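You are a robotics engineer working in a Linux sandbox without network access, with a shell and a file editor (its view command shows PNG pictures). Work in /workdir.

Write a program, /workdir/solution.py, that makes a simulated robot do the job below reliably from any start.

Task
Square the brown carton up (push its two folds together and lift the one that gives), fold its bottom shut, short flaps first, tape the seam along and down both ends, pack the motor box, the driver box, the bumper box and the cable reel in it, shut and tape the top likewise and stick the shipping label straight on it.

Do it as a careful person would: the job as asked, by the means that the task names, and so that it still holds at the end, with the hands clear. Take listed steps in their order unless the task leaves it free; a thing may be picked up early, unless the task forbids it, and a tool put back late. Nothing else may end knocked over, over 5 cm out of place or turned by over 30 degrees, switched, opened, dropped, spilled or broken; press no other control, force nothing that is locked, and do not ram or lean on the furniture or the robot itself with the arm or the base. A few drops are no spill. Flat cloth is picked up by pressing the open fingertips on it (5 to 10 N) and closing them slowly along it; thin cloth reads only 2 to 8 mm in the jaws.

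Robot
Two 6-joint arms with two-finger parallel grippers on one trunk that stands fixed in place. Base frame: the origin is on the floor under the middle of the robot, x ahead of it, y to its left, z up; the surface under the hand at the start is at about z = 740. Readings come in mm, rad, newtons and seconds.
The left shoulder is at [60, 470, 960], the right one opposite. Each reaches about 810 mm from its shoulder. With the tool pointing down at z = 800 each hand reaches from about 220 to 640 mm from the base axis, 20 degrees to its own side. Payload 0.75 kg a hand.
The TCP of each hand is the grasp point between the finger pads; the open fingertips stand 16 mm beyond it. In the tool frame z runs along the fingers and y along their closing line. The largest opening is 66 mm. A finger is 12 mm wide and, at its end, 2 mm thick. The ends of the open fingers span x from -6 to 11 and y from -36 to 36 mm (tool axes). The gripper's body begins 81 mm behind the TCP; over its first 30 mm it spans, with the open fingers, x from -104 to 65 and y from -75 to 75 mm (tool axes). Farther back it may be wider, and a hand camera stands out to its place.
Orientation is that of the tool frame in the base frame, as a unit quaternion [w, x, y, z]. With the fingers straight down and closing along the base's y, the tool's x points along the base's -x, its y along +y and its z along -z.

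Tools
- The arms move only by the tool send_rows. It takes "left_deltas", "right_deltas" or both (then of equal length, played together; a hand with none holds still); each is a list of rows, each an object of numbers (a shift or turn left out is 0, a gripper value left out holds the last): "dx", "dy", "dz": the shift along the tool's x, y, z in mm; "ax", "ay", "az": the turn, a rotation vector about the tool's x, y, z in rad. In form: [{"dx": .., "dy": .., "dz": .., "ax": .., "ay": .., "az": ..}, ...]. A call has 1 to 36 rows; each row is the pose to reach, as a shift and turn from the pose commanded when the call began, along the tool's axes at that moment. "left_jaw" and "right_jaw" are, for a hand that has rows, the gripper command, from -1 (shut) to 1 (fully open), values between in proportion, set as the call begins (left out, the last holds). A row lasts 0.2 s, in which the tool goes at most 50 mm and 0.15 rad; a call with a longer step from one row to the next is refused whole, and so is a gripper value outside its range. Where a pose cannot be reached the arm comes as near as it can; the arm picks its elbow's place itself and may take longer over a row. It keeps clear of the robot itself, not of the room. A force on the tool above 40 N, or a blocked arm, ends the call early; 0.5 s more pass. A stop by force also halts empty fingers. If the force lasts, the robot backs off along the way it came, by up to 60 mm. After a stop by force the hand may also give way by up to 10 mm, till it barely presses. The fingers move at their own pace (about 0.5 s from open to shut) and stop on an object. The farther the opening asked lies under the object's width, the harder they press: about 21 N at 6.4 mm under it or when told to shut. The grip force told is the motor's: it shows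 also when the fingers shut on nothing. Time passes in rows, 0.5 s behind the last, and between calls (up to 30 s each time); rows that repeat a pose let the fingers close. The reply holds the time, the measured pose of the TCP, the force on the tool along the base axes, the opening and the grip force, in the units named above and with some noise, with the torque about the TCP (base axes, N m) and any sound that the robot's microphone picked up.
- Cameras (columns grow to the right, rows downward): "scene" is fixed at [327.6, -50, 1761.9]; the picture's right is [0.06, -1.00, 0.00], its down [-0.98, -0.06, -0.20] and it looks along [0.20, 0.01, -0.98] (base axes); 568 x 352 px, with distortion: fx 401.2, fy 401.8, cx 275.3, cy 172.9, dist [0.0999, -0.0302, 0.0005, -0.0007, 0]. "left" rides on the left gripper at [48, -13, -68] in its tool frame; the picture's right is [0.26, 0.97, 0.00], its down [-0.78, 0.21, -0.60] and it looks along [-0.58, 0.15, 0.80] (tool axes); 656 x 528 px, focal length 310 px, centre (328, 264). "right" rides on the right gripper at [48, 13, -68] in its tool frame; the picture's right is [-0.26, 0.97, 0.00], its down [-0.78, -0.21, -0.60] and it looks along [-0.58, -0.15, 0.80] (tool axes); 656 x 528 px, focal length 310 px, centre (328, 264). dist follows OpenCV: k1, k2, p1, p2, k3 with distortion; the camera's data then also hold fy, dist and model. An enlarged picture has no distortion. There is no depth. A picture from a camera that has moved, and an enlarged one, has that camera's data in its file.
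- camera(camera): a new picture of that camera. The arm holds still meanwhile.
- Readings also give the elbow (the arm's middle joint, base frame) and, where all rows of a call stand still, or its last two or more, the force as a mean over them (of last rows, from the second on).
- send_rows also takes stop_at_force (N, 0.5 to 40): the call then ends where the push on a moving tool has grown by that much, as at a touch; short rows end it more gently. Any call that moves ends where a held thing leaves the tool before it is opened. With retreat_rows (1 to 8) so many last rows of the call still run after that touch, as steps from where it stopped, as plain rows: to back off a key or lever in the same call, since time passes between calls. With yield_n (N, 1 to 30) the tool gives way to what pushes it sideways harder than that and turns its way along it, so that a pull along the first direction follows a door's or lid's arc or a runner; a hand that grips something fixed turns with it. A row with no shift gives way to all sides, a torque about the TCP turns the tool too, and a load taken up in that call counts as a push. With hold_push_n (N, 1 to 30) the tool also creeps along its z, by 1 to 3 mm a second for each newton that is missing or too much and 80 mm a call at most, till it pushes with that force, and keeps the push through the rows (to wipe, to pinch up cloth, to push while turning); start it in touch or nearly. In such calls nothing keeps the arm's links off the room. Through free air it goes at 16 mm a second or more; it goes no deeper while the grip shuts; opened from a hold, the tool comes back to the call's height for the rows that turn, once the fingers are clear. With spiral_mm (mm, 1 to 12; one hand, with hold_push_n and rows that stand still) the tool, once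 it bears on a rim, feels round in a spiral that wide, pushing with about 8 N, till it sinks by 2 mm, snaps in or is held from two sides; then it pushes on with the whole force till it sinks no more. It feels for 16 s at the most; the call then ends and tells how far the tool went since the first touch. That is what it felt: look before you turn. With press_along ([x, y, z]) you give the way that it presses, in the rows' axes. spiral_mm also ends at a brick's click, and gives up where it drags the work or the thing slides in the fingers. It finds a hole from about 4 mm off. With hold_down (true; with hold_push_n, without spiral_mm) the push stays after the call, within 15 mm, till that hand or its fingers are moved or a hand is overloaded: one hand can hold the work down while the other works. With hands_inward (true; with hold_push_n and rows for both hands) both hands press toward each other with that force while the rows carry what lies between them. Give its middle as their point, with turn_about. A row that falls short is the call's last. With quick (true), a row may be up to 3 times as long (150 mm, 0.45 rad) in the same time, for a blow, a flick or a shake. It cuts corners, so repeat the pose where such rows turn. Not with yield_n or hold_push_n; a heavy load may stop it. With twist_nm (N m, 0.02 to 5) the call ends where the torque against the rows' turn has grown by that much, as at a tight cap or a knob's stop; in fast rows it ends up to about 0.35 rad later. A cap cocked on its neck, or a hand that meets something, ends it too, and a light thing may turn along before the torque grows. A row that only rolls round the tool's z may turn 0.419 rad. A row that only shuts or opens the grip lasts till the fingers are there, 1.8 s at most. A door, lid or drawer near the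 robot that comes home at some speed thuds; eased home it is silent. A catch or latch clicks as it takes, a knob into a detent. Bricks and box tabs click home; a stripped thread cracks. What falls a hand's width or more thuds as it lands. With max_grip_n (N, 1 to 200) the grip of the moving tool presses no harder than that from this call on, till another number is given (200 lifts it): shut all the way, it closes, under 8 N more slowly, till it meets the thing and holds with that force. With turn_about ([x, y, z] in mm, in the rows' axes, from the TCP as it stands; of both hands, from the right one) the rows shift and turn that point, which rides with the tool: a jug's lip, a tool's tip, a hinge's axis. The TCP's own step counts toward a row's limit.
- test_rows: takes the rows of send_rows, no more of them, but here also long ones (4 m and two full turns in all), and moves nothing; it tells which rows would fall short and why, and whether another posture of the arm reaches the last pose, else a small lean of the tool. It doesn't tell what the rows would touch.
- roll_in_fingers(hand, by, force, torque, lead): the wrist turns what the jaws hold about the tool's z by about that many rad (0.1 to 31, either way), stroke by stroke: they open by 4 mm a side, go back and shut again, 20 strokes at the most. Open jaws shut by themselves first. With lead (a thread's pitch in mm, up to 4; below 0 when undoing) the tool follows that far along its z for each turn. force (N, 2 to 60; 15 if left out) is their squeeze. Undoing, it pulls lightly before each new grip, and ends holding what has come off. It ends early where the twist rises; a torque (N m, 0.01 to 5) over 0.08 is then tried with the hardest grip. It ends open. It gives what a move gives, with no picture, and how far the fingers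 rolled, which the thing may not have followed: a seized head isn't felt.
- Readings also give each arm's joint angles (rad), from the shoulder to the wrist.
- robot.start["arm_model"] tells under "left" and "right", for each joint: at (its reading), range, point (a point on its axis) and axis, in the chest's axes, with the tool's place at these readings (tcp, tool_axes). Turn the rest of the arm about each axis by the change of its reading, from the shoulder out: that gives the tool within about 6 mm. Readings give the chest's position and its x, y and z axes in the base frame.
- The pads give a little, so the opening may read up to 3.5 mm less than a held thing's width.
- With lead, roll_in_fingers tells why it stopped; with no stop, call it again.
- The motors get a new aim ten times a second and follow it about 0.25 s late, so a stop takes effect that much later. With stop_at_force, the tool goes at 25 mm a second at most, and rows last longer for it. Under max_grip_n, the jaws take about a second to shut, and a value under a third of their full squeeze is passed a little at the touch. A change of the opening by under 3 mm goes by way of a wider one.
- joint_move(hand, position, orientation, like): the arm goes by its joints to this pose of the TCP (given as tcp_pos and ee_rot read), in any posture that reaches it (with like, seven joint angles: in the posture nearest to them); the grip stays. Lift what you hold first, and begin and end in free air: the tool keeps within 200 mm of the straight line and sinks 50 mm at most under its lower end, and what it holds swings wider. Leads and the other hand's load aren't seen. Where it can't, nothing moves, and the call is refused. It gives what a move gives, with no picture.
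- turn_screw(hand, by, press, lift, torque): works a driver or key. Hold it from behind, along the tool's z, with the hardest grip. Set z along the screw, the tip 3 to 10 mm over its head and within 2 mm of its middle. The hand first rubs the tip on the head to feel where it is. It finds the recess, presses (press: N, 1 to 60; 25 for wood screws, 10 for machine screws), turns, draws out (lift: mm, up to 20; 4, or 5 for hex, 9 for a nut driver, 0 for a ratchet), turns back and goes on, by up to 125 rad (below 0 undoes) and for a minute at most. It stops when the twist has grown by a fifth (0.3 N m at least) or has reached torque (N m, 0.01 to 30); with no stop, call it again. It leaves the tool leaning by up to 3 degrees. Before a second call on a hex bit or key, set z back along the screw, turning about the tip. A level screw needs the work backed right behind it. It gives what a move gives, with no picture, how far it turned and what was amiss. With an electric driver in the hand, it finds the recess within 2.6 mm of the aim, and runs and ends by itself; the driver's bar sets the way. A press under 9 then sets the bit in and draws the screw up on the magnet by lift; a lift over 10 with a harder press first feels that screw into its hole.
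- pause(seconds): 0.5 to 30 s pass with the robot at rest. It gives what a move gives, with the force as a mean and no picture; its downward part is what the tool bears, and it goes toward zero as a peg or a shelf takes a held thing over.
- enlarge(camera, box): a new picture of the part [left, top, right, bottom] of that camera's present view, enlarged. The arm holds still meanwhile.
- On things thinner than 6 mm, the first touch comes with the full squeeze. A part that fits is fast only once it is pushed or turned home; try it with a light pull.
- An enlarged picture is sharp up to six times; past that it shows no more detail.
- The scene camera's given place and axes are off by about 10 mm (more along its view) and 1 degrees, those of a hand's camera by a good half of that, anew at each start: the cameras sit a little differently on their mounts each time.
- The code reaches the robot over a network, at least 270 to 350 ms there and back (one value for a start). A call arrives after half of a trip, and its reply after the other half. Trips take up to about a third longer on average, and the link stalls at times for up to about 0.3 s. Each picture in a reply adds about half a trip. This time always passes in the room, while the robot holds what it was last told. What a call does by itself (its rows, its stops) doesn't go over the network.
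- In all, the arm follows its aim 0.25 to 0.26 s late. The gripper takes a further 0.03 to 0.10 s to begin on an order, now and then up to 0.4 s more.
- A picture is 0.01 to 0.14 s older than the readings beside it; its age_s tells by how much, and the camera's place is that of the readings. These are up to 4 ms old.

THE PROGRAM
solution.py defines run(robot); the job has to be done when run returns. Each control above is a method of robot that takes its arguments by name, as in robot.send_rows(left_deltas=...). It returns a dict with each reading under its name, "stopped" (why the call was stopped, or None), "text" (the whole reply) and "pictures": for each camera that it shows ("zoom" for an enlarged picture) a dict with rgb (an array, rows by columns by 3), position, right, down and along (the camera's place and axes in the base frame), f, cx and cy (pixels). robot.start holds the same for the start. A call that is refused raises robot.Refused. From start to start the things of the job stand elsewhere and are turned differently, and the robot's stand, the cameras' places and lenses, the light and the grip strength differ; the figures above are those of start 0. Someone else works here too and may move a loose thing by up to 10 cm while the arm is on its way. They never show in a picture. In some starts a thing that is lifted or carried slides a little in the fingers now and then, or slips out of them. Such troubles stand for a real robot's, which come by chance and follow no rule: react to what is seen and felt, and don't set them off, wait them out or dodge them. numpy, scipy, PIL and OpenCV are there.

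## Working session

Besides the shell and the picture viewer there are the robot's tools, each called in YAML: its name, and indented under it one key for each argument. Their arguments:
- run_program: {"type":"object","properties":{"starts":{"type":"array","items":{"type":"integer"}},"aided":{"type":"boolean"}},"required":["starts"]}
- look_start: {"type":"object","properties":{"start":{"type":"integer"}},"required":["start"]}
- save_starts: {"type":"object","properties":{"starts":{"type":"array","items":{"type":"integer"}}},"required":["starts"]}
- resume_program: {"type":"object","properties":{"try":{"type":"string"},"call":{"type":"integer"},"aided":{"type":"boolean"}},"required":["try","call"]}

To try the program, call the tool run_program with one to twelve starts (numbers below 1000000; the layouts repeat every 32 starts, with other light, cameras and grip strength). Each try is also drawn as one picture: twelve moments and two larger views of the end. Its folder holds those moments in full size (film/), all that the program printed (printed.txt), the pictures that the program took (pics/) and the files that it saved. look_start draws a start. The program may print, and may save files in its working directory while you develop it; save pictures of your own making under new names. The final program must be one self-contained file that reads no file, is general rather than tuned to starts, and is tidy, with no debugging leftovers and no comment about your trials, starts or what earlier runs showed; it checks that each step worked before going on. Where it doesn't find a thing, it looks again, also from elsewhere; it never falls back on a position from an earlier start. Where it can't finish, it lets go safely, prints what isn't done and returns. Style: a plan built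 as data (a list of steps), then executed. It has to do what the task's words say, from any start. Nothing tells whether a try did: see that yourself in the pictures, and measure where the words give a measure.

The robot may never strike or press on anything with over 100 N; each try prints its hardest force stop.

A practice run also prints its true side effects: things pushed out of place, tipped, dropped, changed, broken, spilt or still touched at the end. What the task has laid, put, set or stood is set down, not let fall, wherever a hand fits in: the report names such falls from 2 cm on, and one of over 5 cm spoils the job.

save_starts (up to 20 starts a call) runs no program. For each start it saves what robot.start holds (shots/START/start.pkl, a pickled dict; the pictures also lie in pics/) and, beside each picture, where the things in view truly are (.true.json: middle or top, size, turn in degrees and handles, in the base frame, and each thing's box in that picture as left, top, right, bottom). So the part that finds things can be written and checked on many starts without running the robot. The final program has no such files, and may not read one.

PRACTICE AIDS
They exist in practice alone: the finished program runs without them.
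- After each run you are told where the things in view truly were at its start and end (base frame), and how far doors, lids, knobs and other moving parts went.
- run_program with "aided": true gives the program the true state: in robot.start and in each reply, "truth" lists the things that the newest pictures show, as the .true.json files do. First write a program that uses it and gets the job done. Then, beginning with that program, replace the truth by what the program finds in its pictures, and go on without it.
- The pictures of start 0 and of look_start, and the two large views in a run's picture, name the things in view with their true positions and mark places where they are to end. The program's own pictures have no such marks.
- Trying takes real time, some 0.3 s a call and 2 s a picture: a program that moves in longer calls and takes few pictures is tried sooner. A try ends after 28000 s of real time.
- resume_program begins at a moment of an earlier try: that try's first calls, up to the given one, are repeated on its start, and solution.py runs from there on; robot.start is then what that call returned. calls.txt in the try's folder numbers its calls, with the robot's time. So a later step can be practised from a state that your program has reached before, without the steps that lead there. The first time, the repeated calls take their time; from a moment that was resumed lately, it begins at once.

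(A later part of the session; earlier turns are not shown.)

```bash
cd /workdir && cat src/a_*.py src/b_*.py src/c_*.py
```

```text
import itertools
import re
from collections import Counter, namedtuple
from copy import copy
from functools import lru_cache

import cv2
import numpy as np
from scipy.spatial.transform import Rotation

# ---------------------------------------------------------------- geometry (mm; angles in degrees unless named q)

X, Y, Z = np.eye(3)
inv, norm = np.linalg.inv, np.linalg.norm


def vec(*values):
    return np.array(values, float)


def unit(v):
    return np.asarray(v, float) / norm(v)


def sin(degrees):
    return np.sin(np.radians(degrees))


def cos(degrees):
    return np.cos(np.radians(degrees))


def heading(v):
    return np.degrees(np.arctan2(v[1], v[0]))


def wrap(degrees, period=360):
    return (degrees + period / 2) % period - period / 2


def rot(axis, degrees):
    return Rotation.from_rotvec(unit(axis) * np.radians(degrees)).as_matrix()


def frame(z, x=None, y=None):
    """Rotation with this z axis, and with its x or y axis as near as can be to the one given."""
    z = unit(z)
    x = np.cross(y, z) if x is None else x - z * np.dot(x, z)
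    return np.column_stack([unit(x), np.cross(z, unit(x)), z])


def pose(position=(0, 0, 0), rotation=np.eye(3)):
    matrix = np.eye(4)
    matrix[:3, :3], matrix[:3, 3] = rotation, position
    return matrix


def flat_pose(x, y, z, yaw):
    return pose((x, y, z), rot(Z, yaw))


def small_pose(six):
    return pose(six[:3], Rotation.from_rotvec(six[3:]).as_matrix())


def apply(matrix, points):
    return np.asarray(points, float) @ matrix[:3, :3].T + matrix[:3, 3]


def raised(matrix, height):
    return pose(height * Z) @ matrix


def backed(matrix, distance):
    return matrix @ pose(-distance * Z)


def between(a, b, t):
    turn = Rotation.from_matrix(a[:3, :3].T @ b[:3, :3]).as_rotvec()
    return pose((1 - t) * a[:3, 3] + t * b[:3, 3], a[:3, :3] @ Rotation.from_rotvec(t * turn).as_matrix())


def gap(a, b):
    """Distance and angle between two poses."""
    cosine = (np.trace(a[:3, :3].T @ b[:3, :3]) - 1) / 2
    return norm(a[:3, 3] - b[:3, 3]), np.degrees(np.arccos(np.clip(cosine, -1, 1)))


def rx(q):
    c, s = np.cos(q), np.sin(q)
    return np.array([[1, 0, 0], [0, c, -s], [0, s, c]])


def ry(q):
    c, s = np.cos(q), np.sin(q)
    return np.array([[c, 0, s], [0, 1, 0], [-s, 0, c]])


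def rz(q):
    c, s = np.cos(q), np.sin(q)
    return np.array([[c, -s, 0], [s, c, 0], [0, 0, 1]])


class Trouble(Exception):
    """A step did not go as it should."""


def expect(condition, complaint):
    if not condition:
        raise Trouble(complaint)


# ---------------------------------------------------------------- the shapes of things

Solid = namedtuple('Solid', 'place half sides')  # a prism: a block with 4 sides, a drum with more
TABLE = 740.0


def block(x, y, z, place=np.eye(4)):
    low, high = np.array([x, y, z], float).T
    return Solid(place @ pose((low + high) / 2), np.abs(high - low) / 2, 4)


def drum(x, y, radius, z):
    return block((x - radius, x + radius), (y - radius, y + radius), z)._replace(sides=32)


def moved(place, solids):
    return [solid._replace(place=place @ solid.place) for solid in solids]


@lru_cache
def unit_prism(sides):
    """Corners, face normals and edges (two corners and two faces each, the upright ones last)."""
    k = np.arange(sides)
    after, angles = (k + 1) % sides, 360 * k / sides
    ring = np.column_stack([cos(angles - 180 / sides), sin(angles - 180 / sides), 0 * k]) / cos(180 / sides)
    normals = np.vstack([np.column_stack([cos(angles), sin(angles), 0 * k]), -Z, Z])
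    edges = np.hstack([[k, after, k, 0 * k + sides], [k + sides, after + sides, k, 0 * k + sides + 1],
                       [after, after + sides, k, after]])
    return np.vstack([ring - Z, ring + Z]), normals, edges


def corners(solid):
    return apply(solid.place, unit_prism(solid.sides)[0] * solid.half)


def cloud(solids, spacing=25):
    """Points that fill these solids."""
    points = []
    for solid in solids:
        lattice = np.stack(np.meshgrid(*(np.linspace(-1, 1, 2 + int(2 * half / spacing)) for half in solid.half)), -1)
        lattice = lattice.reshape(-1, 3)
        if solid.sides > 4:
            lattice[:, :2] /= np.maximum(1, norm(lattice[:, :2], axis=1, keepdims=True))
        points.append(apply(solid.place, lattice * solid.half))
    return np.vstack(points)


def within(solid, points):
    return (points - solid.place[:3, 3]) @ solid.place[:3, :3]


def clearance(points, solids):
    """The least distance from these points to these solids; below 0 where one is inside."""
    least = np.inf
    for solid in solids:
        local = within(solid, points)
        out = np.abs(local) - solid.half
        if solid.sides > 4:
            out = np.column_stack([np.hypot(local[:, 0], local[:, 1]) - solid.half[0], out[:, 2]])
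        least = min(least, np.min(norm(np.maximum(out, 0), axis=1) + np.minimum(out.max(1), 0)))
    return least


def carton_shape(walls, *flaps):
    """x runs to the short wall that lies uppermost in the flat carton, y to the long one that does, z to the top.

    walls is 0 when flat and 90 when square; the flaps (bottom, then top; each at +x, +y, -x, -y) are shut at 90.
    """
    across, outward = vec(-cos(walls), sin(walls), 0), vec(sin(walls), cos(walls), 0)
    solids = []
    for side, (middle, out) in enumerate([(110 * X, outward), (75 * across, Y), (-110 * X, -outward), (-75 * across, -Y)]):
        wall = pose(middle + 2 * out, np.column_stack([out, vec(-out[1], out[0], 0), Z]))
        length, height = (110, 48) if side % 2 else (75, 44)
        solids.append(block((-2, 2), (-length, length), (-height, height), wall))
        for end, angle in zip((-1, 1), flaps[side::4]):
            hinge = wall @ pose(end * height * Z, ry(-end * np.radians(angle)))
            solids.append(block((-2, 2), (3 - length, length - 3), (0, end * 76), hinge))
    return solids


def lying(walls):
    """The carton's place when it lies on a long wall: from the table under that wall's middle, with its top along x."""
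    return pose((0, -75 * cos(walls), 4 + 75 * sin(walls)), np.column_stack([Y, Z, X]))


ROLLER = vec(104, -60.5, 2)


def gun_shape():
    """From the middle of the roll, x runs toward the nose and z along the roll's axis."""
    return [drum(0, 0, 53.7, (-22, 26)), drum(0, 0, 36.7, (0, 26.4)), block((-188.5, -59.5), (-36.5, -16), (-13, 14)),
            drum(*ROLLER[:2], 12, (-24, 28))]


def box_shape(length, width, height):
    return [block((-length / 2, length / 2), (-width / 2, width / 2), (-height / 2, height / 2))]


def reel_shape(length, width, height):
    top = height / 2
    return [drum(0, 0, width / 2, (top - 1.5, top)), drum(0, 0, width / 2, (-top, 1.5 - top)),
            drum(0, 0, length / 2 - 5, (1.5 - top, top - 1.5))]


def label_shape():
    """x runs along the label, away from the end that stands over the feeder's edge."""
    return box_shape(114, 76, 0.2)


def feeder_shape():
    """With the label on it, and in the label's frame."""
    return label_shape() + [block((-24, 84), (-59, 59), (-75.5, -1.5))]


def leaflet_shape(length):
    """From the middle of its foot, it leans back along x."""
    return [block((0, length), (-205, 205), (-2, 0), pose(6 * Z, rot(Y, -60)))]


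class Thing:
    """Something on the table: its colours, its shape, and its place and form as last seen."""

    def __init__(self, name, colours, shape, form=(), height=0, yaws=range(-90, 90, 10)):
        self.name, self.colours, self.shape, self.form = name, colours.split(), shape, vec(*form)
        self.place, self.yaws = pose((500, 0, TABLE + height)), yaws

    @property
    def middle(self):
        return self.place[:3, 3]

    def solids(self):
        return moved(self.place, self.shape(*self.form))


# ---------------------------------------------------------------- the arms

HANDS = ('left', 'right')
UPPER_ARM, FOREARM, HAND_LENGTH = 305.9, 300.0, 199.8
ELBOW_CRANK = np.arctan2(60, 300)
WRIST_TO_TOOL = np.array([[0, 0, 1.0], [0, 1, 0], [-1, 0, 0]])
Q_MIN = vec(-3.054, -1.815, 0.035, -3.054, -1.833, -3.054)
Q_MAX = vec(3.054, 1.222, 3.107, 3.054, 2.199, 3.054)
STIFFNESS = vec(80, 250, 210, 80, 45, 11) * 1000  # N mm per rad
TIP = 16.0  # how far the fingertips stand beyond the TCP
OPEN = 66.0


def lean(azimuth, tilt):
    """A direction that is tilted from straight down toward an azimuth."""
    return vec(cos(azimuth) * sin(tilt), sin(azimuth) * sin(tilt), -cos(tilt))


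def attitude(azimuth=0, tilt=0, spin=0):
    """The fingers straight down, spun about the vertical, then tilted toward an azimuth."""
    return rot(vec(sin(azimuth), -cos(azimuth), 0), tilt) @ rot(Z, spin) @ frame(-Z, y=Y)


def tip(point, rotation, spot=(0, 0, TIP)):
    """The tool pose that has a spot of the fingers, by default their very end, at this point."""
    return pose(point, rotation) @ pose(-vec(*spot))


@lru_cache
def fingers(width):
    """Points on the edges of either finger, in the tool frame."""
    return [np.array([(3.5 + x * breadth, side * (width / 2 + y * depth), z)
                      for z, breadth, depth in ((TIP, 6, 2), (-7, 14, 12), (-30, 22, 22), (-52, 30, 32), (-70, 30, 32))
                      for x in (-1, 1) for y in (0, 1)]) for side in (1, -1)]


class Arm:
    """Kinematics of one arm, with the errors of its joints' zeros, its sag and its friction."""

    def __init__(self, name):
        self.name = name
        self.side = 1 if name == 'left' else -1
        self.shoulder = vec(60, 470 * self.side, 960)
        self.q_error, self.base_error = np.zeros(6), np.zeros(3)
        sight = frame(vec(-0.58, 0.15 * self.side, 0.80), x=vec(0.26 * self.side, 0.97, 0))
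        self.mount = self.told_mount = pose((48, -13 * self.side, -68), sight)
        self.body = [block((-20, 20), (-76, 76), (-96, -70)), block((-45, 26), (-32, 32), (-220, -96)),
                     block((36, 65), vec(-14, 14) - 13 * self.side, (-94, -68)), block((-112, -45), (-22, 22), (-140, -97))]
        self.body_points = cloud(self.body)
        self.hold(None)
        self.goal = self.q_goal = self.sent = None  # pose wanted, readings wanted, pose last commanded
        self.rub = np.zeros(6)  # the way that each joint last moved
        self.push = np.zeros(3)
        self.contact = np.zeros(3)  # where in the tool frame a push acts
        self.adrift = False  # the pose last commanded is known only roughly

    def hold(self, thing, grip=np.eye(4), weight=0):
        """Note what the hand holds, the tool's pose in that thing's frame, and how many newtons of it the hand bears."""
        self.thing, self.grip, self.weight = thing, grip, weight

    def chain(self, q):
        """Tool pose, joint axes and points on them, as the robot reckons them from its readings."""
        s = -self.side
        waist = rz(s * q[0])
        elbow = self.shoulder + waist @ ry(q[1] + ELBOW_CRANK)[:, 2] * UPPER_ARM
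        fore = waist @ ry(q[1] + q[2] - np.pi / 2)
        wrist = elbow + fore[:, 0] * FOREARM
        rolled = fore @ rx(s * q[3])
        hand = rolled @ ry(q[4]) @ rx(s * q[5])
        axes = np.array([s * Z, waist[:, 1], waist[:, 1], s * fore[:, 0], rolled[:, 1], s * hand[:, 0]])
        points = np.array([self.shoulder, self.shoulder, elbow, wrist, wrist, wrist])
        return pose(wrist + hand[:, 0] * HAND_LENGTH, hand @ WRIST_TO_TOOL), axes, points

    def true_pose(self, q):
        return pose(self.base_error) @ self.chain(q + self.q_error)[0]

    def swept(self, targets, width):
        """Points all over the hand, and what it holds, at these poses."""
        held = [cloud(moved(inv(self.grip), self.thing.shape(*self.thing.form)))] if self.thing else []
        points = np.vstack([self.body_points, *fingers(width), *held])
        return np.vstack([apply(target, points) for target in targets])

    def solids(self, q):
        """The hand without its fingers, the forearm and the upper arm."""
        tool, _, points = self.chain(q + self.q_error)
        links = [block((-32, 32), (-32, 32), (-20, norm(b - a) + 20), pose(a, frame(b - a, x=Z + X / 100)))
                 for a, b in (points[2:4], points[1:3])]
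        return moved(pose(self.base_error), moved(tool, self.body) + links)

    def wrist(self, target):
        return target[:3, 3] - target[:3, 2] * HAND_LENGTH - self.base_error - self.shoulder

    def postures(self, target):
        """Joint readings at which the tool truly has this pose, as far as the arm reaches: wrist bent down, then up."""
        s, wrist = -self.side, self.wrist(target)
        reach = np.clip(norm(wrist), 100, UPPER_ARM + FOREARM - 2)
        waist = np.arctan2(wrist[1], wrist[0])
        q1 = (np.arctan2(np.hypot(*wrist[:2]), wrist[2]) - ELBOW_CRANK
              - np.arccos((UPPER_ARM ** 2 + reach ** 2 - FOREARM ** 2) / (2 * UPPER_ARM * reach)))
        q2 = ELBOW_CRANK + np.arccos((reach ** 2 - UPPER_ARM ** 2 - FOREARM ** 2) / (2 * UPPER_ARM * FOREARM))
        rest = (rz(waist) @ ry(q1 + q2 - np.pi / 2)).T @ target[:3, :3] @ WRIST_TO_TOOL.T
        bend = np.arccos(np.clip(rest[0, 0], -1, 1))
        return [vec(s * waist, q1, q2, s * np.arctan2(k * rest[1, 0], -k * rest[2, 0]), k * bend,
                    s * np.arctan2(k * rest[0, 1], k * rest[0, 2])) - self.q_error for k in (1, -1)]

    def solve(self, target, near=None):
        options = self.postures(target)
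        if near is None:
            return options[int(abs(options[0][3]) > 2.85)]
        return min(options, key=lambda q: np.abs(q - near).sum())

    def margin(self, target):
        """Roughly how many mm a pose is from full stretch, from a joint's end and from a straight wrist."""
        slack = UPPER_ARM + FOREARM - 12 - norm(self.wrist(target))
        q = self.postures(target)[0]
        ends = np.minimum(q - Q_MIN, Q_MAX - q) - vec(0.05, 0.03, 0.03, 0.1, 0.1, 0.05)
        return min(slack, 150 * ends.min(), 100 * (abs(q[4]) - 0.15))

    def aloft(self, target, level):
        """The pose with its wrist raised to a level, and drawn in as far as it has to be."""
        wrist = self.wrist(target)
        rise = max(0, level - self.shoulder[2] - wrist[2])
        span = np.sqrt(max(norm(wrist), 580) ** 2 - (wrist[2] + rise) ** 2)
        return pose((*wrist[:2] * min(0, span / norm(wrist[:2]) - 1), rise)) @ target

    def sweep(self, first, last):
        """Poses, one row apart, that lead from one posture to another with all joints turning evenly."""
        count = 1 + int(np.abs(last - first).max() / 0.2)
        while True:
            poses = [self.true_pose(q) for q in np.linspace(first, last, count + 1)]
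            excess = max(np.max(np.divide(gap(a, b), (40, 7))) for a, b in zip(poses, poses[1:]))
            if excess <= 1:
                return poses
            count = int(count * excess) + 1

    def looking(self, eye, target, spin=0):
        """The pose that has the hand's camera at eye, with the target in the part of its picture that is free."""
        free = self.mount[:3, 2] - 0.35 * self.mount[:3, 1]
        rotation = frame(np.subtract(target, eye), x=-vec(cos(spin), sin(spin), 0)) @ frame(free, x=X).T
        return tip(eye, rotation, self.mount[:3, 3])

    def command(self, q, push):
        """The pose to command so that the joints come to q and the tool exerts this force."""
        self.rub = np.clip(self.rub + (q - self.q_goal) / 0.004, -1, 1)
        self.q_goal = q
        tool, axes, points = self.chain(q)
        upper, fore, along, across = (axes @ np.cross(v, -Z) for v in (
            unit(points[2] - points[1]), unit(points[3] - points[2]), tool[:3, 2], tool[:3, 0]))
        sag = (vec(0, 17, 0, 0, 0, 0) * upper + vec(0, 12.3, 9.9, 0, 0, 0) * fore
               + vec(0, 3, 3.6, 10.5, 6.8, 0) * along + vec(0, -1.3, 1.5, -1.6, -2.5, 0) * across) / 1000
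        sag -= self.weight * np.cross(axes, (tool @ inv(self.grip))[:3, 3] - points)[:, 2] / STIFFNESS
        effort = np.cross(axes, apply(tool, self.contact) - points) @ push / STIFFNESS - sag
        friction = vec(4.6, 3.6, 6.3, 5, 3.8, 7.4) / 1000 + vec(0, 0.48, 0.45, 0, 0, 0) * np.abs(effort)
        return self.chain(q + effort + friction * self.rub)[0]
```

```bash
cd /workdir && cat src/d_*.py src/e_*.py
```

```text
# ---------------------------------------------------------------- pictures

# Logarithms of red over green, blue over green and brightness, less those of the table.
COLOURS = dict(table=(0, 0, -0.1), shade=(0.035, -0.05, -0.7), brown=(0.12, -0.11, -0.55), white=(-0.08, 0.19, 0.1),
               pink=(0.24, 0.28, -0.3), blue=(-0.55, 0.7, -0.7), red=(0.9, 0.08, -1.1), orange=(0.36, -0.55, -0.6),
               green=(-0.7, 0, -0.7), dark=(-0.1, 0.22, -1.5))


def sample(image, pixels, outside=None):
    """The image's values at a table of pixels."""
    border = dict(borderMode=cv2.BORDER_REPLICATE) if outside is None else dict(borderValue=(outside,) * 3)
    return cv2.remap(np.float32(image), np.float32(np.clip(pixels, -9, 9999)), None, cv2.INTER_LINEAR, **border)


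def painted(shape, point_sets):
    """A mask of the convex hulls of these sets of pixels."""
    mask = np.zeros(shape, np.uint8)
    for points in point_sets:
        cv2.fillConvexPoly(mask, cv2.convexHull(np.int32(np.clip(points, -3e4, 3e4) * 8)), 1, shift=3)
    return mask


def grown(mask, pixels):
    return cv2.dilate(np.uint8(mask), np.ones((2 * pixels + 1,) * 2, np.uint8))


class View:
    """A picture, the lens and place of the camera that took it, and how the arms stood."""

    def __init__(self, camera, picture, q, widths):
        self.camera, self.q, self.widths = camera, q, widths
        self.place = self.told = pose(picture['position'], frame(vec(*picture['along']), x=vec(*picture['right'])))
        self.focal = vec(picture['f'], picture.get('fy') or picture['f'])
        self.centre = vec(picture['cx'], picture['cy']) - 0.5
        self.dist = None if picture.get('dist') is None else vec(*picture['dist'])
        red, green, blue = cv2.split(np.log(cv2.GaussianBlur(np.float32(picture['rgb']), (0, 0), 0.8) + 4))
        self.tones, self.shape = np.dstack([red - green, blue - green, green]), green.shape
        self.shades = np.sqrt(cv2.GaussianBlur(np.float32(picture['rgb']), (0, 0), 0.7) / 128)
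        self.colours = self.dim = self.hidden = None

    def distort(self, plain):
        if self.dist is None:
            return plain
        k1, k2, p1, p2, k3 = self.dist
        x, y = plain[..., 0], plain[..., 1]
        r = np.minimum(x * x + y * y, 2)
        gain = 1 + r * (k1 + r * (k2 + r * k3))
        return np.stack([x * gain + 2 * p1 * x * y + p2 * (r + 2 * x * x),
                         y * gain + 2 * p2 * x * y + p1 * (r + 2 * y * y)], -1)

    def pixels(self, points):
        local = (points - self.place[:3, 3]) @ self.place[:3, :3]
        return self.centre + self.focal * self.distort(local[..., :2] / np.maximum(local[..., 2:], 1.0))

    def tones_at(self, points):
        tones = sample(self.tones, self.pixels(points)[None], np.nan)[0]
        return tones[np.isfinite(tones[:, 0])]

    def sort_colours(self, table):
        """Name each pixel's colour. The exposure changes, so the table's brightness is brought up to date."""
        bare = norm(self.tones[..., :2] - table[:2], axis=2) < 0.04
        if bare.mean() > 0.03:
            table[2] = np.percentile(self.tones[bare, 2], 65)
        self.dim = self.tones[..., 2] < table[2] - 0.9
        weighed = np.float32((self.tones - table) * (1, 0.8, 0.15))
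        self.colours = np.argmin([np.square(weighed - np.float32(vec(*colour) * (1, 0.8, 0.15))).sum(2)
                                  for colour in COLOURS.values()], 0)

    def coloured(self, *names):
        return np.isin(self.colours, [list(COLOURS).index(name) for name in names])

    def mask_out(self, parts):
        ahead = [part for part in parts if np.median((part - self.place[:3, 3]) @ self.place[:3, 2]) > 20]
        body = painted(self.shape, map(self.pixels, ahead))
        black = np.uint8(self.coloured('dark') | (self.camera in HANDS) & self.dim) & grown(body, 30)
        black = cv2.morphologyEx(black, cv2.MORPH_OPEN, np.ones((5, 5), np.uint8)) | 1 - grown(1 - body, 10)
        self.hidden = grown(cv2.morphologyEx(black, cv2.MORPH_CLOSE, np.ones((9, 9), np.uint8)), 3)

    def on_level(self, points, z):
        """Where the lines of sight through these points meet a level plane."""
        eye = self.place[:3, 3]
        return eye + (points - eye) * ((z - eye[2]) / np.minimum(points[..., 2:] - eye[2], -1))


def grid(low, high, step, z):
    x, y = np.meshgrid(np.arange(low[0], high[0], step), np.arange(low[1], high[1], step))
    return np.dstack([x, y, 0 * x + z])


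def spot(view, thing, radius, yaws, others=(), table=(-np.inf, np.inf)):
    """Put the thing where, within a radius and turned by one of the yaws, its outline best covers its colours.

    Returns how well it does, up to 1. What other solids cover, or what lies beyond the table, counts for little.
    """
    z, solids = thing.middle[2], thing.solids()
    size = max(norm(view.on_level(corners(solid), z) - thing.middle, axis=1).max() for solid in solids)
    step = max(1.5, size / 50)
    half, rim = int(1.2 * size / step) + 8, 4
    reach = half + int(radius / step)
    points = grid(thing.middle - reach * step, thing.middle + (reach + 0.5) * step, step, z)
    taken = painted(view.shape, [view.pixels(corners(solid)) for solid in others])
    own = np.where(view.hidden | grown(taken, 2), 0.3, view.coloured(*thing.colours))
    own, best = sample(own, view.pixels(points), 0.3), (-1, thing.place)
    ground = view.on_level(points, TABLE)[..., :2]
    own[np.any((ground < table[0]) | (ground > table[1]), 2)] *= 1 if 'red' in thing.colours else 0.3
    for yaw in yaws:
        turn = flat_pose(*thing.middle, yaw) @ pose(-thing.middle)
        inside = painted((2 * half + 1,) * 2, [(view.on_level(corners(solid), z) - thing.middle)[:, :2] / step + half
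                                               for solid in moved(turn, solids)])
        around = grown(inside, rim) - inside
        scores = cv2.matchTemplate(own, np.float32(inside / inside.sum() - around / around.sum()), cv2.TM_CCORR)
        _, score, _, (column, row) = cv2.minMaxLoc(scores)
        if score > best[0]:
            best = score, pose(points[row + half, column + half] - thing.middle) @ turn @ thing.place
    thing.place = best[1]
    return best[0]


def outline(view, solids, others, spacing=7):
    """Points on the edges in view: the solid that each belongs to, its place in it, and the edge's normal in the picture."""
    eye, rows = view.place[:3, 3], []
    for index, solid in enumerate(solids):
        ends, normals, (a, b, one, other) = unit_prism(solid.sides)
        facing = normals @ (within(solid, eye) / solid.half) > 1
        smooth = (solid.sides > 4) & (other < solid.sides)
        shown = np.where(smooth, facing[one] ^ facing[other], facing[one] | facing[other])
        a, b = ends[a[shown]] * solid.half, ends[b[shown]] * solid.half
        first, last = (ray / norm(ray, axis=1, keepdims=True) for ray in (a - within(solid, eye), b - within(solid, eye)))
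        run = np.cumsum(np.append(0, norm(first - last, axis=1) * view.focal[0]))
        edge, share = np.divmod(np.interp(np.arange(spacing / 2, run[-1], spacing), run, np.arange(len(run))), 1)
        a, b = a[np.int32(edge)], b[np.int32(edge)]
        local = a + (b - a) * share[:, None]
        rows.append(np.column_stack([0 * edge + index, local / solid.half, apply(solid.place, local),
                                     apply(solid.place, local + (b - a) / 100)]))
    rows = np.vstack(rows)
    index, points = np.int32(rows[:, 0]), rows[:, 4:7]
    pixels = view.pixels(points)
    along = view.pixels(rows[:, 7:]) - pixels
    keep = np.all((pixels > 3) & (pixels < vec(*view.shape[::-1]) - 4), 1)
    keep[keep] = view.hidden[tuple(np.int32(pixels[keep].T[::-1]))] == 0
    for number, solid in enumerate([*solids, *others]):
        normals = unit_prism(solid.sides)[1] / (solid.half + 0.3)
        start = within(solid, points) @ normals.T
        slope = normals @ within(solid, eye) - start + 1e-12
        crossing = (1 - start) / slope
        keep &= (index == number) | (np.where(slope < 0, crossing, 0).max(1, initial=0)
                                     > np.where(slope > 0, crossing, 1).min(1, initial=1))
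    return index[keep], rows[keep, 1:4], along[keep, ::-1] * (1, -1) / norm(along[keep], axis=1, keepdims=True)


class Edges:
    """The edges that a picture shows within reach of those of a thing: of its colours, or of any kind."""

    def __init__(self, view, thing, reach, by_colour, others):
        solids = thing.solids()
        self.view, self.thing = view, thing
        self.index, self.local, self.normals = outline(view, solids, others)
        self.pixels = view.pixels(self.points(solids))
        self.offsets = self.weights = np.zeros((0, 2 * reach + 1))
        if not len(self.index):
            return
        steps = np.arange(-reach - 4, reach + 5)
        lines = self.pixels[:, None] + self.normals[:, None] * steps[:, None]
        strip = [lines + self.normals[:, None, ::-1] * (k, -k) for k in (-2.5, -1.2, 0, 1.2, 2.5)]
        if by_colour:
            inside = sample(painted(view.shape, [view.pixels(corners(solid)) for solid in solids]), lines)
            own = cv2.GaussianBlur(np.float32(view.coloured(*thing.colours)), (0, 0), 1.5)
            profile = np.mean([sample(own, line) for line in strip], 0)
            strength = (profile[:, 6:] - profile[:, :-6]) * np.round(inside[:, [reach + 6]] - inside[:, [reach + 2]])
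            faint, clear = 0.4, 0.8
        else:
            profile = np.mean([sample(view.shades, line) for line in strip], 0)
            change = profile[:, 4:-2] - profile[:, 2:-4]
            strength = norm(2.5 * change - 1.5 * change.mean(2, keepdims=True), axis=2)
            faint, clear = 0.025, 0.08
        before, here, after = strength[:, :-2], strength[:, 1:-1], strength[:, 2:]
        peak = (here > before) & (here >= after) & (sample(view.hidden, lines[:, 4:-4], 1) == 0)
        self.offsets = steps[4:-4] + peak * (after - before) / np.maximum(4 * here - 2 * before - 2 * after, 1e-6)
        self.weights = peak * np.clip((here - faint) / (clear - faint), 0, 1)

    def points(self, solids):
        places = np.array([solid.place * [*solid.half, 1] for solid in solids])[self.index]
        return np.einsum('nij,nj->ni', places[:, :3, :3], self.local) + places[:, :3, 3]

    def shifts(self, solids):
        return np.sum((self.view.pixels(self.points(solids)) - self.pixels) * self.normals, 1)


COARSE, FINE = ((14, True), (6, False), (3, False)), ((8, False), (4, False))
NEAR_BY = ((14, False), (6, False), (3, False))


def adjust(sightings, change, spread, rounds, others=(), first=None):
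    """Find the numbers, likely to lie within spread, with which change() brings the things' edges onto the pictures'.

    Returns the share of the edge points of each sighting (view, thing) that the picture bears out.
    """
    things = list(dict.fromkeys(thing for _, thing in sightings))
    axes = np.diag(spread)[np.asarray(spread) > 0]
    value = np.zeros(len(axes)) if first is None else first / spread

    def shifts(trial):
        change(trial @ axes)
        solids = {thing: thing.solids() for thing in things}
        return np.concatenate([edges.shifts(solids[edges.thing]) for edges in found])

    for reach, by_colour in rounds:
        found = [Edges(view, thing, reach, by_colour,
                       [*others, *(solid for other in things if other is not thing for solid in other.solids())])
                 for view, thing in sightings]
        offsets, weights = np.vstack([edges.offsets for edges in found]), np.vstack([edges.weights for edges in found])
        slopes = np.column_stack([shifts(value + 1e-4 * axis) * 1e4 for axis in np.eye(len(axes))])
        step = np.zeros(len(axes))
        for blur in np.geomspace(0.6 * reach, max(0.7, reach / 8), 12):
            pull = weights * np.exp(-0.5 * ((offsets - (slopes @ step)[:, None]) / blur) ** 2)
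            total = pull.sum(1) + 1e-9
            weighed = slopes.T * (total / (total + 0.2) / (2 + blur ** 2))
            step = np.linalg.solve(weighed @ slopes + np.eye(len(axes)), weighed @ ((pull * offsets).sum(1) / total) - value)
        value += step
        misses = np.abs(offsets - shifts(value)[:, None])
    borne = np.any((weights > 0.2) & (misses < 1.3), 1)
    return [part.sum() / max(len(part), 12) for part in np.split(borne, np.cumsum([len(e.index) for e in found])[:-1])]


def refine(thing, views, spread=(10, 10, 0, 0, 0, 0.1), form_spread=0, rounds=COARSE, others=()):
    """Fit a thing's place (shifts in mm, turns in rad) and form to these pictures."""
    place, form = thing.place, thing.form

    def change(numbers):
        thing.place = pose(place[:3, 3]) @ small_pose(numbers[:6]) @ pose(rotation=place[:3, :3])
        thing.form = form + numbers[6:]

    return np.mean(adjust([(view, thing) for view in views], change, [*spread, *(0 * form + form_spread)], rounds, others))


def calibrate(rig, sightings, rounds):
    """Fit the errors of the joints' zeros and of the cameras' places, together with the places of the things seen."""
    places = {thing: thing.place for _, thing in sightings}
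    views = list(dict.fromkeys(view for view, _ in sightings))

    def change(numbers):
        rig.set_errors(numbers[:36])
        for (thing, place), (x, y, yaw) in zip(places.items(), numbers[36:].reshape(-1, 3)):
            thing.place = flat_pose(*(place[:3, 3] + (x, y, 0)), yaw) @ pose(rotation=place[:3, :3])
        for view, play in zip(views, numbers[-6 * len(views):].reshape(-1, 6)):
            view.place = rig.camera_place(view) @ small_pose(play * (view.camera in HANDS))

    arm = [0.015, 0.005, 0.005, 0.04, 0.04, 0.06, 5, 5, 3, 5, 5, 5, 0.01, 0.01, 0.01]
    spread = arm * 2 + [10, 10, 15, 0.017, 0.017, 0.017] + [40, 40, 5] * len(places) + ([0.4] * 3 + [0.002] * 3) * len(views)
    return adjust(sightings, change, spread, rounds, first=np.pad(rig.errors, (0, len(spread) - 36)))


# ---------------------------------------------------------------- the robot

def jaw(width):
    return float(np.clip(2 * width / OPEN - 1, -1, 1))


class Rig:
    """The robot, spoken to in true poses."""

    def __init__(self, robot):
        self.robot, self.reading = robot, robot.start
        self.arms = {name: Arm(name) for name in HANDS}
        self.errors, self.scene_error = np.zeros(36), np.eye(4)
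        self.table_tones = {}
        self.scene = View('scene', robot.start['pictures']['scene'], None, None)
        for name in HANDS:
            self.adopt(name)

    def call(self, tool, **arguments):
        reply = getattr(self.robot, tool)(**arguments)
        if 'left_tcp_pos' in reply:
            self.reading = reply
        return reply

    def q(self, hand):
        return np.delete(self.reading[hand + '_joint angles'], 2)

    def where(self, hand):
        return self.arms[hand].true_pose(self.q(hand))

    def lag(self, hand):
        return (self.where(hand) - self.arms[hand].goal)[:3, 3]

    def width(self, hand):
        return self.reading[hand + '_width']

    def lost(self, hand):
        return self.arms[hand].weight > 0 and self.width(hand) < 12

    def adopt(self, hand):
        """Take the place that the arm has got to as its goal."""
        arm = self.arms[hand]
        arm.q_goal, arm.goal, arm.push = self.q(hand), self.where(hand), np.zeros(3)
        arm.sent, arm.adrift = arm.command(arm.q_goal, arm.push), True

    def anchor(self, hand):
        """Command the goal outright, so that the next rows start from a pose that is known."""
        arm = self.arms[hand]
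        turn = np.roll(Rotation.from_matrix(arm.sent[:3, :3]).as_quat(), 1)
        self.call('joint_move', hand=hand, position=arm.sent[:3, 3].tolist(), orientation=turn.tolist(),
                  like=np.insert(arm.q_goal, 2, 0).tolist())
        arm.adrift = False

    def move(self, speed=160, turn=32, rest=0, push=None, **options):
        """Take left= and right= through their poses in step; push= gives the forces to end with."""
        paths = {hand: options.pop(hand) for hand in HANDS if hand in options}
        paths = {hand: path if isinstance(path, list) else [path] for hand, path in paths.items()}
        legs = max(map(len, paths.values()))
        paths = {hand: [self.arms[hand].goal] + path + path[-1:] * (legs - len(path)) for hand, path in paths.items()}
        rows = []
        for leg in range(legs):
            size = max(np.max(np.divide(gap(*path[leg:leg + 2]), (speed, turn))) for path in paths.values())
            count = max(1, int(np.ceil(size / 0.2 - 1e-6)))
            rows += [{hand: between(*path[leg:leg + 2], (i + 1) / count) for hand, path in paths.items()}
                     for i in range(count)]
        forces = {hand: np.linspace(self.arms[hand].push, (push or {}).get(hand, np.zeros(3)), min(len(rows), 4) + 1)[1:]
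                  for hand in paths}
        rows += rows[-1:] * rest
        first = 0
        while first < len(rows):
            for hand in paths:
                arm = self.arms[hand]
                origin, deltas = inv(arm.sent), []
                for i in range(first, min(first + 36, len(rows))):
                    arm.goal, arm.push = rows[i][hand], forces[hand][min(i, len(forces[hand]) - 1)]
                    wanted = arm.command(arm.solve(arm.goal, arm.q_goal), arm.push)
                    arm.sent = between(arm.sent, wanted, 1 / max(1, *np.divide(gap(arm.sent, wanted), (49, 8.4))))
                    step = origin @ arm.sent
                    values = [*step[:3, 3], *Rotation.from_matrix(step[:3, :3]).as_rotvec()]
                    deltas.append(dict(zip(('dx', 'dy', 'dz', 'ax', 'ay', 'az'), map(float, values))))
                options[hand + '_deltas'] = deltas
            stopped = self.call('send_rows', **options)['stopped']
            if stopped:
                for hand in paths:
                    self.adopt(hand)
                expect('held thing' in stopped and not any(map(self.lost, paths)), f'a move was stopped: {stopped}')
            first += max(1, int(re.search(r'\d+|$', stopped).group() or 36)) if stopped else 36

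    def jaws(self, rest=2, **options):
        """Set the openings of left= and right=, in mm."""
        for hand in HANDS:
            if hand in options:
                options[hand + '_jaw'] = jaw(options[hand])
                options[hand] = self.arms[hand].goal
        self.move(rest=rest, push={hand: arm.push for hand, arm in self.arms.items()}, **options)

    def set_errors(self, errors):
        self.errors, self.scene_error = errors, small_pose(errors[30:])
        for arm, own in zip(self.arms.values(), errors[:30].reshape(2, 15)):
            arm.q_error, arm.base_error, arm.mount = own[:6], own[6:9], arm.told_mount @ small_pose(own[9:])
            arm.goal = arm.true_pose(arm.q_goal)

    def camera_place(self, view):
        if view.camera == 'scene':
            return view.told @ self.scene_error
        arm = self.arms[view.camera]
        return arm.true_pose(view.q[view.camera]) @ arm.mount

    def develop(self, view):
        """Work out where a picture was taken, what colours it shows and what the robot hides in it."""
        view.place = self.camera_place(view)
        if view.camera in self.table_tones:
            view.sort_colours(self.table_tones[view.camera])
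            parts = []
            for hand, arm in self.arms.items():
                parts += [apply(arm.true_pose(view.q[hand]), finger) for finger in fingers(view.widths[hand])]
                parts += [corners(solid) for solid in arm.solids(view.q[hand]) if hand != view.camera]
            view.mask_out(parts)
        return view

    def view(self, camera, box=None):
        if box is None:
            picture = self.call('camera', camera=camera)['pictures'][camera]
        else:
            picture = self.call('enlarge', camera=camera, box=[int(v) for v in box])['pictures']['zoom']
        return self.develop(View(camera, picture, {hand: self.q(hand) for hand in HANDS},
                                 {hand: self.width(hand) for hand in HANDS}))

    def close_up(self, points, rim):
        """An enlarged scene picture that shows these points and about rim mm around them."""
        self.scene.place = self.camera_place(self.scene)
        pixels, whole = self.scene.pixels(points), vec(*self.scene.shape[::-1])
        size = whole * np.clip(np.max((np.ptp(pixels, axis=0) + 0.8 * rim) / whole), 1 / 6, 1)
        corner = np.clip((pixels.min(0) + pixels.max(0) - size) / 2, 0, whole - size)
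        return self.view('scene', [*corner, *(corner + size)])
```

```bash
cd /workdir && cat src/f_*.py src/g_*.py
```

```text
# ---------------------------------------------------------------- the bench

PLATFORM = block((-200, 185), (-800, 800), (0, 843))  # the robot's own, with the distance that its arms keep from it
TABLE_TOP = block((0, 1200), (-1200, 1200), (0, TABLE))


def brighter_half(tones):
    return np.median(tones[tones[:, 2] > np.percentile(tones[:, 2], 40)], 0)


def resting(arm):
    return pose((250, 580 * arm.side, 1080), attitude())


class Bench:
    """The table and the things on it as last seen, and the robot that looks and moves among them."""

    def __init__(self, rig):
        self.rig, self.arms = rig, rig.arms
        self.carton = Thing('brown carton', 'brown orange', carton_shape, [2] + [0] * 8, 0, range(-90, 90, 5))
        self.carton.place = self.carton.place @ lying(2)
        self.leaflet = Thing('leaflet', 'white brown orange', leaflet_shape, [120], 0, range(-24, 25, 3))
        self.feeder = Thing('label feeder', 'white dark', feeder_shape, (), 75.5, range(-60, 61, 6))
        self.gun = Thing('tape gun', 'red orange', gun_shape, (), 29, range(-180, 180, 6))
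        self.label = Thing('shipping label', 'white dark', label_shape)
        self.goods = {good.name: good for good in (Thing('bumper box', 'blue', box_shape, (66, 46, 32), 16),
                                                   Thing('driver box', 'pink', box_shape, (72, 48, 22), 11),
                                                   Thing('motor box', 'white', box_shape, (52, 48, 38), 19),
                                                   Thing('cable reel', 'white green', reel_shape, (54, 54, 34), 17, [0]))}
        self.things = []  # those that stand on the table
        self.table = None  # its lowest and its highest x and y
        self.spots = {}  # where the carton is to be for each kind of work
        self.homes = {}  # where each hand took what it holds
        self.rips = Counter()  # how often tape was heard to unwind on each end wall

    def solids(self, *left_out):
        left_out += tuple(arm.thing for arm in self.arms.values())
        return [solid for thing in self.things if thing not in left_out for solid in thing.solids()]

    def footing(self, points):
        """How far these points are inside the table's edges."""
        return min(np.min(points[..., :2] - self.table[0]), np.min(self.table[1] - points[..., :2]))

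    def ease(self, hand, targets, width, solids):
        """The least room, in mm, that an arm has at these poses."""
        arm = self.arms[hand]
        margin = min(map(arm.margin, targets))
        return margin if margin < 0 else min(margin, clearance(arm.swept(targets, width), [*solids, PLATFORM]))

    def route(self, hand, target, solids):
        """A way to the target that rises as far as it must to clear the solids."""
        arm, ways = self.arms[hand], []
        for level in range(900, 1300, 35):
            ends = [arm.solve(arm.aloft(end, level), q) for end, q in ((arm.goal, arm.q_goal), (target, arm.solve(target)))]
            poses = arm.sweep(*np.clip(ends, Q_MIN + 0.03, Q_MAX - 0.03))
            room = clearance(arm.swept(poses, OPEN), solids)
            ways.append((min(room, 25) + level / 200 * (1 if room < 0 else -1), poses + [target]))
            if room > 25:
                break
        return max(ways, key=lambda way: way[0])[1]

    def go(self, **options):
        """Take left= and right= through free air to their poses."""
        hands = [hand for hand in HANDS if hand in options]
        solids = [PLATFORM, TABLE_TOP, *self.solids()]
        solids += [solid for hand, arm in self.arms.items() if hand not in hands for solid in arm.solids(arm.q_goal)]
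        options.update({hand: self.route(hand, options[hand], solids) for hand in hands})
        self.rig.move(speed=200, turn=35, **options)
        for hand in hands:
            if self.arms[hand].adrift or np.abs(self.rig.q(hand) - self.arms[hand].q_goal).max() > 0.06:
                self.rig.anchor(hand)

    def park(self, *hands):
        self.go(**{hand: resting(self.arms[hand]) for hand in hands or HANDS})

    def find_table(self, view):
        """Its sides are taken near the robot, where the floor is behind them. Returns points where it is bare."""
        self.rig.table_tones['scene'] = brighter_half(view.tones_at(grid((330, -560), (720, 300), 8, TABLE).reshape(-1, 3)))
        points = grid((150, -950), (1000, 950), 5, TABLE)
        bare = np.uint8(sample(self.rig.develop(view).coloured('table'), view.pixels(points), 0) > 0.5)
        bare = points[cv2.erode(bare, np.ones((11, 11), np.uint8)) > 0]
        near = bare[:, 0].min()
        right, left = zip(*(bare[bare[:, 0] <= near + depth, 1][[0, -1]] for depth in (60, 200)))
        self.table = vec(near - 25, min(right) - 25), vec(near + 650, min(left) + 25)
        return bare

    def close_up(self, thing, rim=70):
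        return self.rig.close_up(np.vstack([corners(solid) for solid in thing.solids()]), rim)

    def recognise(self, thing, view, radius, yaws, states):
        """Give the thing the likeliest of these states (place, form), fitted to the picture. Tells how sure that is."""
        others, fits = self.solids(thing), []
        bend = 4 * (np.ptp([form for _, form in states], axis=0) > 0)
        for (thing.place, thing.form), near in itertools.product(states, (True, False)):
            higher = [solid for solid in others if corners(solid)[:, 2].max() > thing.middle[2]]
            if not near:
                spot(view, thing, radius, yaws, higher, self.table)
            support = refine(thing, [view], form_spread=bend, rounds=NEAR_BY if near else COARSE, others=others)
            fits.append((support * (spot(view, thing, 0, [0], higher, self.table) > 0.25), thing.place, thing.form))
        support, thing.place, thing.form = max(fits, key=lambda fit: fit[0])
        self.fits = fits
        return support

    def glances(self, thing):
        """Pictures to seek a thing in: of its last place, of the whole table with the arms away, and from either hand."""
        yield self.close_up(thing), 130
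        self.park()
        spot(self.rig.view('scene'), thing, 800, thing.yaws, self.solids(thing), self.table)
        yield self.close_up(thing), 800
        for hand, arm in self.arms.items():
            self.go(**{hand: arm.looking((400, 300 * arm.side, 1150), (450, 100 * arm.side, TABLE))})
            view = self.rig.view(hand)
            self.park(hand)
            yield view, 800

    def find(self, thing, states=None):
        """Bring a thing's place up to date. Returns the picture that it was found in."""
        states = states or [(thing.place, thing.form)]
        thing.place, thing.form = states[0]
        for view, radius in self.glances(thing):
            if self.recognise(thing, view, radius, thing.yaws, states) > 0.5:
                return view
            thing.place, thing.form = states[0]
        raise Trouble(f'the {thing.name} is nowhere to be seen')

    def confirm(self, thing, hand):
        """Make sure with the hand's own camera that a thing is where it should be, and see where exactly."""
        support = self.recognise(thing, self.rig.view(hand), 12, [0], [(thing.place, thing.form)])
        expect(support > 0.4, f'the {thing.name} is not where it should be')

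    def approach(self, **options):
        """Go to the carton, and make sure that it has not been moved meanwhile."""
        self.go(**options)
        carton, state = self.carton, (self.carton.place, self.carton.form)
        support = self.recognise(carton, self.close_up(carton), 20, [0], [state])
        expect(support > 0.4 and np.all(np.less(gap(carton.place, state[0]), (6, 3))), 'the carton has been moved')
        carton.place, carton.form = state

    def check_hold(self, hand):
        """Make sure that the hand still has its thing, and see how that sits in the fingers."""
        arm, view, tool = self.arms[hand], self.rig.view(hand), self.rig.where(hand)
        expect(not self.rig.lost(hand), f'the {arm.thing.name} has slipped out of the fingers')

        def change(numbers):
            arm.thing.place = tool @ small_pose(numbers) @ inv(arm.grip)

        fits = [(0.5, arm.grip)]
        for rounds in (((12, False), *FINE), ((25, False), (12, False), *FINE), ((60, True), (30, True), *COARSE)):
            change(np.zeros(6))
            support, = adjust([(view, arm.thing)], change, (5, 1, 5, 0.02, 0.2, 0.02), rounds)
            fits.append((support, inv(arm.thing.place) @ tool))
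        arm.grip = max(fits, key=lambda fit: fit[0])[1]


# ---------------------------------------------------------------- where the hands go on the carton

def flat_frame(carton):
    """On the table under the long wall that the carton lies on; its folds are at y = 110 and y = -260."""
    return carton.place @ inv(lying(carton.form[0]))


def top_frame(place):
    """Between the upper hinges of the long walls of a carton in this place; x runs away from the left arm."""
    return flat_pose(*place[:2, 3], place[2, 3] + 48, wrap(heading(place[:, 0]) + 60, 180) - 60)


def standing(spot, end):
    """The place of a carton that stands on a spot with its top (1) or its bottom (-1) up."""
    return spot @ pose((0, 0, 50 if end > 0 else 124), np.diag([1, end, end]))


def pressing(arm, point):
    """Shut fingers on a point, leaning as far as the arm's reach asks. Only the very ends of the fingers have grip."""
    way = (point - arm.shoulder)[:2]
    return tip(point, attitude(heading(way), np.interp(norm(way), (480, 680), (0, 41)), heading(way)))


def dragging(arms, flat, height):
    return dict(left=pressing(arms['left'], apply(flat, (-60, 70, 11 + height))),
                right=pressing(arms['right'], apply(flat, (0, -190, 12 + height))))


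def pinning(x, z):
    """Shut fingers over the lower long flap, which stands out from under the upper layer by 4 mm."""
    return tip((x, 55, z), attitude(0, 45, -90), (4, -1, TIP))


def lifting(y, z):
    """The lower one of the open fingers, as a ramp for the free fold."""
    return tip((-25, y, z), attitude(90, 25), (0, -OPEN / 2, TIP))


def swinging(walls):
    """The lifting finger with the walls at this angle: under the fold at first, later behind the wall."""
    if walls < 65:
        return lifting(-107 - 150 * cos(walls), max(0, 150 * sin(walls) - 6))
    below = np.interp(walls, (85, 115), (14, 29))
    radius = 150 - (below - 4 - 4 * cos(walls)) / sin(walls)
    return lifting(-110 - radius * cos(walls) - 4 * sin(walls), 8 + 150 * sin(walls) - below)


def pinching(place):
    """On the bottom flap that is uppermost in the lying carton. At first it is bent up a little, for the wrist's sake."""
    bend = np.interp(-place[2, 2], (0, 0.2), (10, 0))
    return place @ pose((0, 77, -102), rot(X, bend)) @ tip(8 * Z, frame((sin(22), 0, cos(22)), y=-Y))


def tipping(start, spot):
    """The carton's places from where it lies or stands, rolling up over its edge, to standing bottom up on a spot."""
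    first, yaw = np.degrees(np.arcsin(np.clip(-start[2, 2], -1, 1))), heading(start[:, 0])
    for t in np.linspace(0, 1, 26):
        angle, up = np.interp(t, (0, 0.6), (first, 90)), np.interp(t, (0.2, 0.35, 0.92, 1), (0, 20, 20, 0))
        x, y = between(start, spot, np.interp(t, (0.3 * sin(first), 0.6), (0, 1)))[:2, 3]
        turn = wrap(heading(spot[:, 0]) - yaw) * np.interp(t, (0.3, 0.92), (0, 1))
        yield pose((x, y, TABLE + 79 * cos(angle) + 124 * sin(angle) + up), rot(Z, yaw + turn) @ rot(X, 90 + angle))


def pivoting(axle, out=0, roll=15):
    """A corner of either hand's shut fingers on the end walls, where the axle's x passes through them."""
    return dict(left=axle @ tip(-(114 + out) * X, rot(X, 33) @ attitude(0, 52) @ rot(Z, -16), (-2, 0, TIP)),
                right=axle @ tip((114 + out) * X, rot(X, 40) @ attitude(180, 54) @ rot(Z, -roll), (9, 0, TIP)))


def roofing(end, angle, up=0):
    """The inner one of the open fingers slanting over the edge of a short flap, so that it folds it by pressing down."""
    slant = np.interp(angle, (45, 90), (30, 0))
    face = max(angle, 24 + slant)
    inward, height = 76 * sin(angle) - 22 * sin(face) - 3 * cos(face), 76 * cos(angle) - 22 * cos(face) + 3 * sin(face)
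    rotation = rot(X, 16) @ rot(Y, -end * slant) @ attitude(spin=90)
    return tip((end * (112 - inward), 18, height - 4 + up), rotation, (0, end * OPEN / 2, TIP))


def creasing(end, width, z):
    """The fingers astride an end wall and its folded flap."""
    return tip((end * (114 - width / 2), 18, z - 4), rot(X, 16) @ attitude(spin=90))


def folding(top, angle, out=0, up=0):
    """Either hand's shut fingers behind its long flap."""
    y, z = 77 + out - 60 * sin(angle) + 7 * cos(angle), up + 60 * cos(angle) + 4 * sin(angle)
    return dict(left=top @ tip((-40, y, z), attitude(-10, 38)), right=top @ tip((-40, -y, z), attitude(125, 50, 125)))


SEAM_HOLD = tip((-75, 0, 4), attitude(0, 38))
FLAP_HOLD = tip((-30, 56, 2), attitude(-60, 47, -60))


def gun_grip(droop):
    """The tool's pose in the gun's frame. Once it is lifted, the gun droops in the fingers."""
    return pose((-76 + droop / 16, -26, -2 - droop / 9), attitude(0, 25 + droop, 180))


def taping(x, z, pitch, y=0):
    """The gun's place with its roller at this point; with a pitch of 0 it points straight down."""
    return pose((x, y, z), rot(Y, pitch) @ np.column_stack([-Z, X, -Y])) @ pose(-ROLLER)


LABEL_GRIP = tip((-42, 0, 0), frame(lean(0, 62), y=Z), (3.5, 0, TIP))


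def label_spot(carton):
    return top_frame(carton.place) @ pose((0, -28, 2.5))


def dabbing(spot, stations):
    """Both open fingertips come down across the label at each of these stations along it."""
    return [spot @ tip((x, 0, z), attitude(180, 35), (-2.5, 0, TIP)) for x in stations for z in (12, 3, -6, -6, 12)]


def good_grip(good, tilt, depth):
    """The tool's pose in the frame of one of the goods, with the fingertips that far below its top."""
    return tip(good.form[2] / 2 * Z, attitude(0, tilt), (3.5, 0, TIP - depth / cos(tilt)))


def slot(y, z, up=0):
    """A place in the carton between its short flaps, or on the way down to it; x runs toward the nearer long wall."""
    inward, slant = np.interp(up, (90, 140), (0, 20)), np.interp(z + up, (60, 200), (2, 14))
    return pose((0, y - inward * np.sign(y), z + up - 94), rot(Y, -slant) @ rot(Z, 90 * np.sign(y)))


# ---------------------------------------------------------------- where the carton goes on the table

Needs = namedtuple('Needs', 'poses points feet')  # (hand, pose, width) to reach; points to be free; points to be on the table
FLAT_POINTS = cloud([block((-124, 124), (-260, 110), (0, 12))])


def listed(*pairs):
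    return [(hand, target, 0) for pair in pairs for hand, target in pair.items()]


def needs_to_drag(bench, halfway):
    ends = flat_frame(bench.carton), bench.spots['square']
    ways = [between(halfway, end, t) for end in ends for t in (0.4, 0.8)] + [halfway]
    return Needs(listed(*(dragging(bench.arms, way, 0) for way in (*ends, halfway))),
                 np.vstack([apply(way, FLAT_POINTS) for way in ways]), apply(halfway, [(-60, 70, 0), (0, -190, 0)]))


def needs_to_square(bench, spot):
    poses = [('left', spot @ pinning(x, z), 0) for x, z in ((-114, 4), (-138, 0))]
    poses += [('right', spot @ target, OPEN) for target in (lifting(-275, 0), swinging(137))]
    poses += [('right', backed(pinching(spot @ lying(90)), back), 33) for back in (0, 50)] + listed(dragging(bench.arms, spot, 0))
    leaning = block((-120, 120), (0, 150), (-4, 0), pose((0, 110, 4), rot(X, 43)))
    return Needs(poses, apply(spot, np.vstack([FLAT_POINTS, cloud([leaning])])),
                 apply(spot, [(-138, 55, 0), (-25, -275, 0), (-60, -110, 0)]))


def needs_to_turn(spot):
    poses = listed(*(pivoting(spot @ pose((0, y, z)), 15) for y, z in ((14, 88), (-60, 180))))
    solids = [block((-120, 120), (-140, 90), (0, 170), spot)]
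    return Needs(poses, cloud(solids), corners(block((-90, 90), (-50, 50), (0, 0), spot)))


def needs_to_shut(bench, spot):
    needs = needs_to_turn(spot)
    for top in (top_frame(standing(spot, end)) for end in (-1, 1)):
        guns = [top @ taping(*place) for place in ((136, -45, 24), (-134, -48, -62), (-175, -40, -25))]
        needs.poses.extend([('left', top @ hold, 44) for hold in (SEAM_HOLD, FLAP_HOLD)]
                           + [('right', top @ roofing(end, 0, 20), OPEN) for end in (-1, 1)]
                           + [('right', top @ creasing(end, 60, -33), 60) for end in (-1, 1)]
                           + [('right', gun @ gun_grip(27), 22) for gun in guns]
                           + listed(folding(top, 0, 20), folding(top, 90)))
    needs.poses.append(('right', backed(pinching(standing(spot, -1)), 40), 33))
    return needs._replace(points=np.vstack([needs.points, *(cloud(moved(gun, gun_shape())) for gun in guns)]))


def needs_to_pack(bench, spot):
    needs, top = needs_to_turn(spot), top_frame(standing(spot, 1))
    needs.poses.extend(('left', top @ slot(y, 30, up) @ pose(20 * Z, attitude(0, 25)), 56)
                       for y in (-35, 40) for up in (30, 175))
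    return needs


WORK = dict(square=(needs_to_square, (450, -140, -20)), shut=(needs_to_shut, (420, -140, -42)),
            pack=(needs_to_pack, (390, -20, -60)))  # what each kind of work needs, and where the arms do it best


def hand_points(bench, needs):
    return np.vstack([bench.arms[hand].swept([target], width) for hand, target, width in needs.poses])


def margins(bench, needs):
    """The room, in mm, that is left for each of these needs among the things that stay where they are."""
    hands = hand_points(bench, needs)
    points = np.vstack([needs.points, hands])
    return vec(*(clearance(points, thing.solids()) - 8 for thing in (bench.feeder, bench.leaflet, bench.gun)),
               clearance(hands, [PLATFORM]), bench.footing(needs.feet) - 5,
               *(bench.arms[hand].margin(target) + 8 for hand, target, _ in needs.poses))


def best_spot(bench, needs, start):
    """Shift and turn a spot on the table for as long as that gives the work more room."""
    @lru_cache(None)
    def strain(x, y, turn):
        room = margins(bench, needs(bench, flat_pose(start[0] + x, start[1] + y, TABLE, start[2] + turn / 3)))
        return np.exp(-room / 8).sum() + norm((x, y, turn)) / 300

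    shift = np.zeros(3)
    for step in (24, 12, 6):
        last = None
        while not np.array_equal(shift, last):
            last = shift
            shift = min(last + step * np.array(list(itertools.product((0, -1, 1), repeat=3))), key=lambda s: strain(*s))
    return flat_pose(start[0] + shift[0], start[1] + shift[1], TABLE, start[2] + shift[2] / 3)
```

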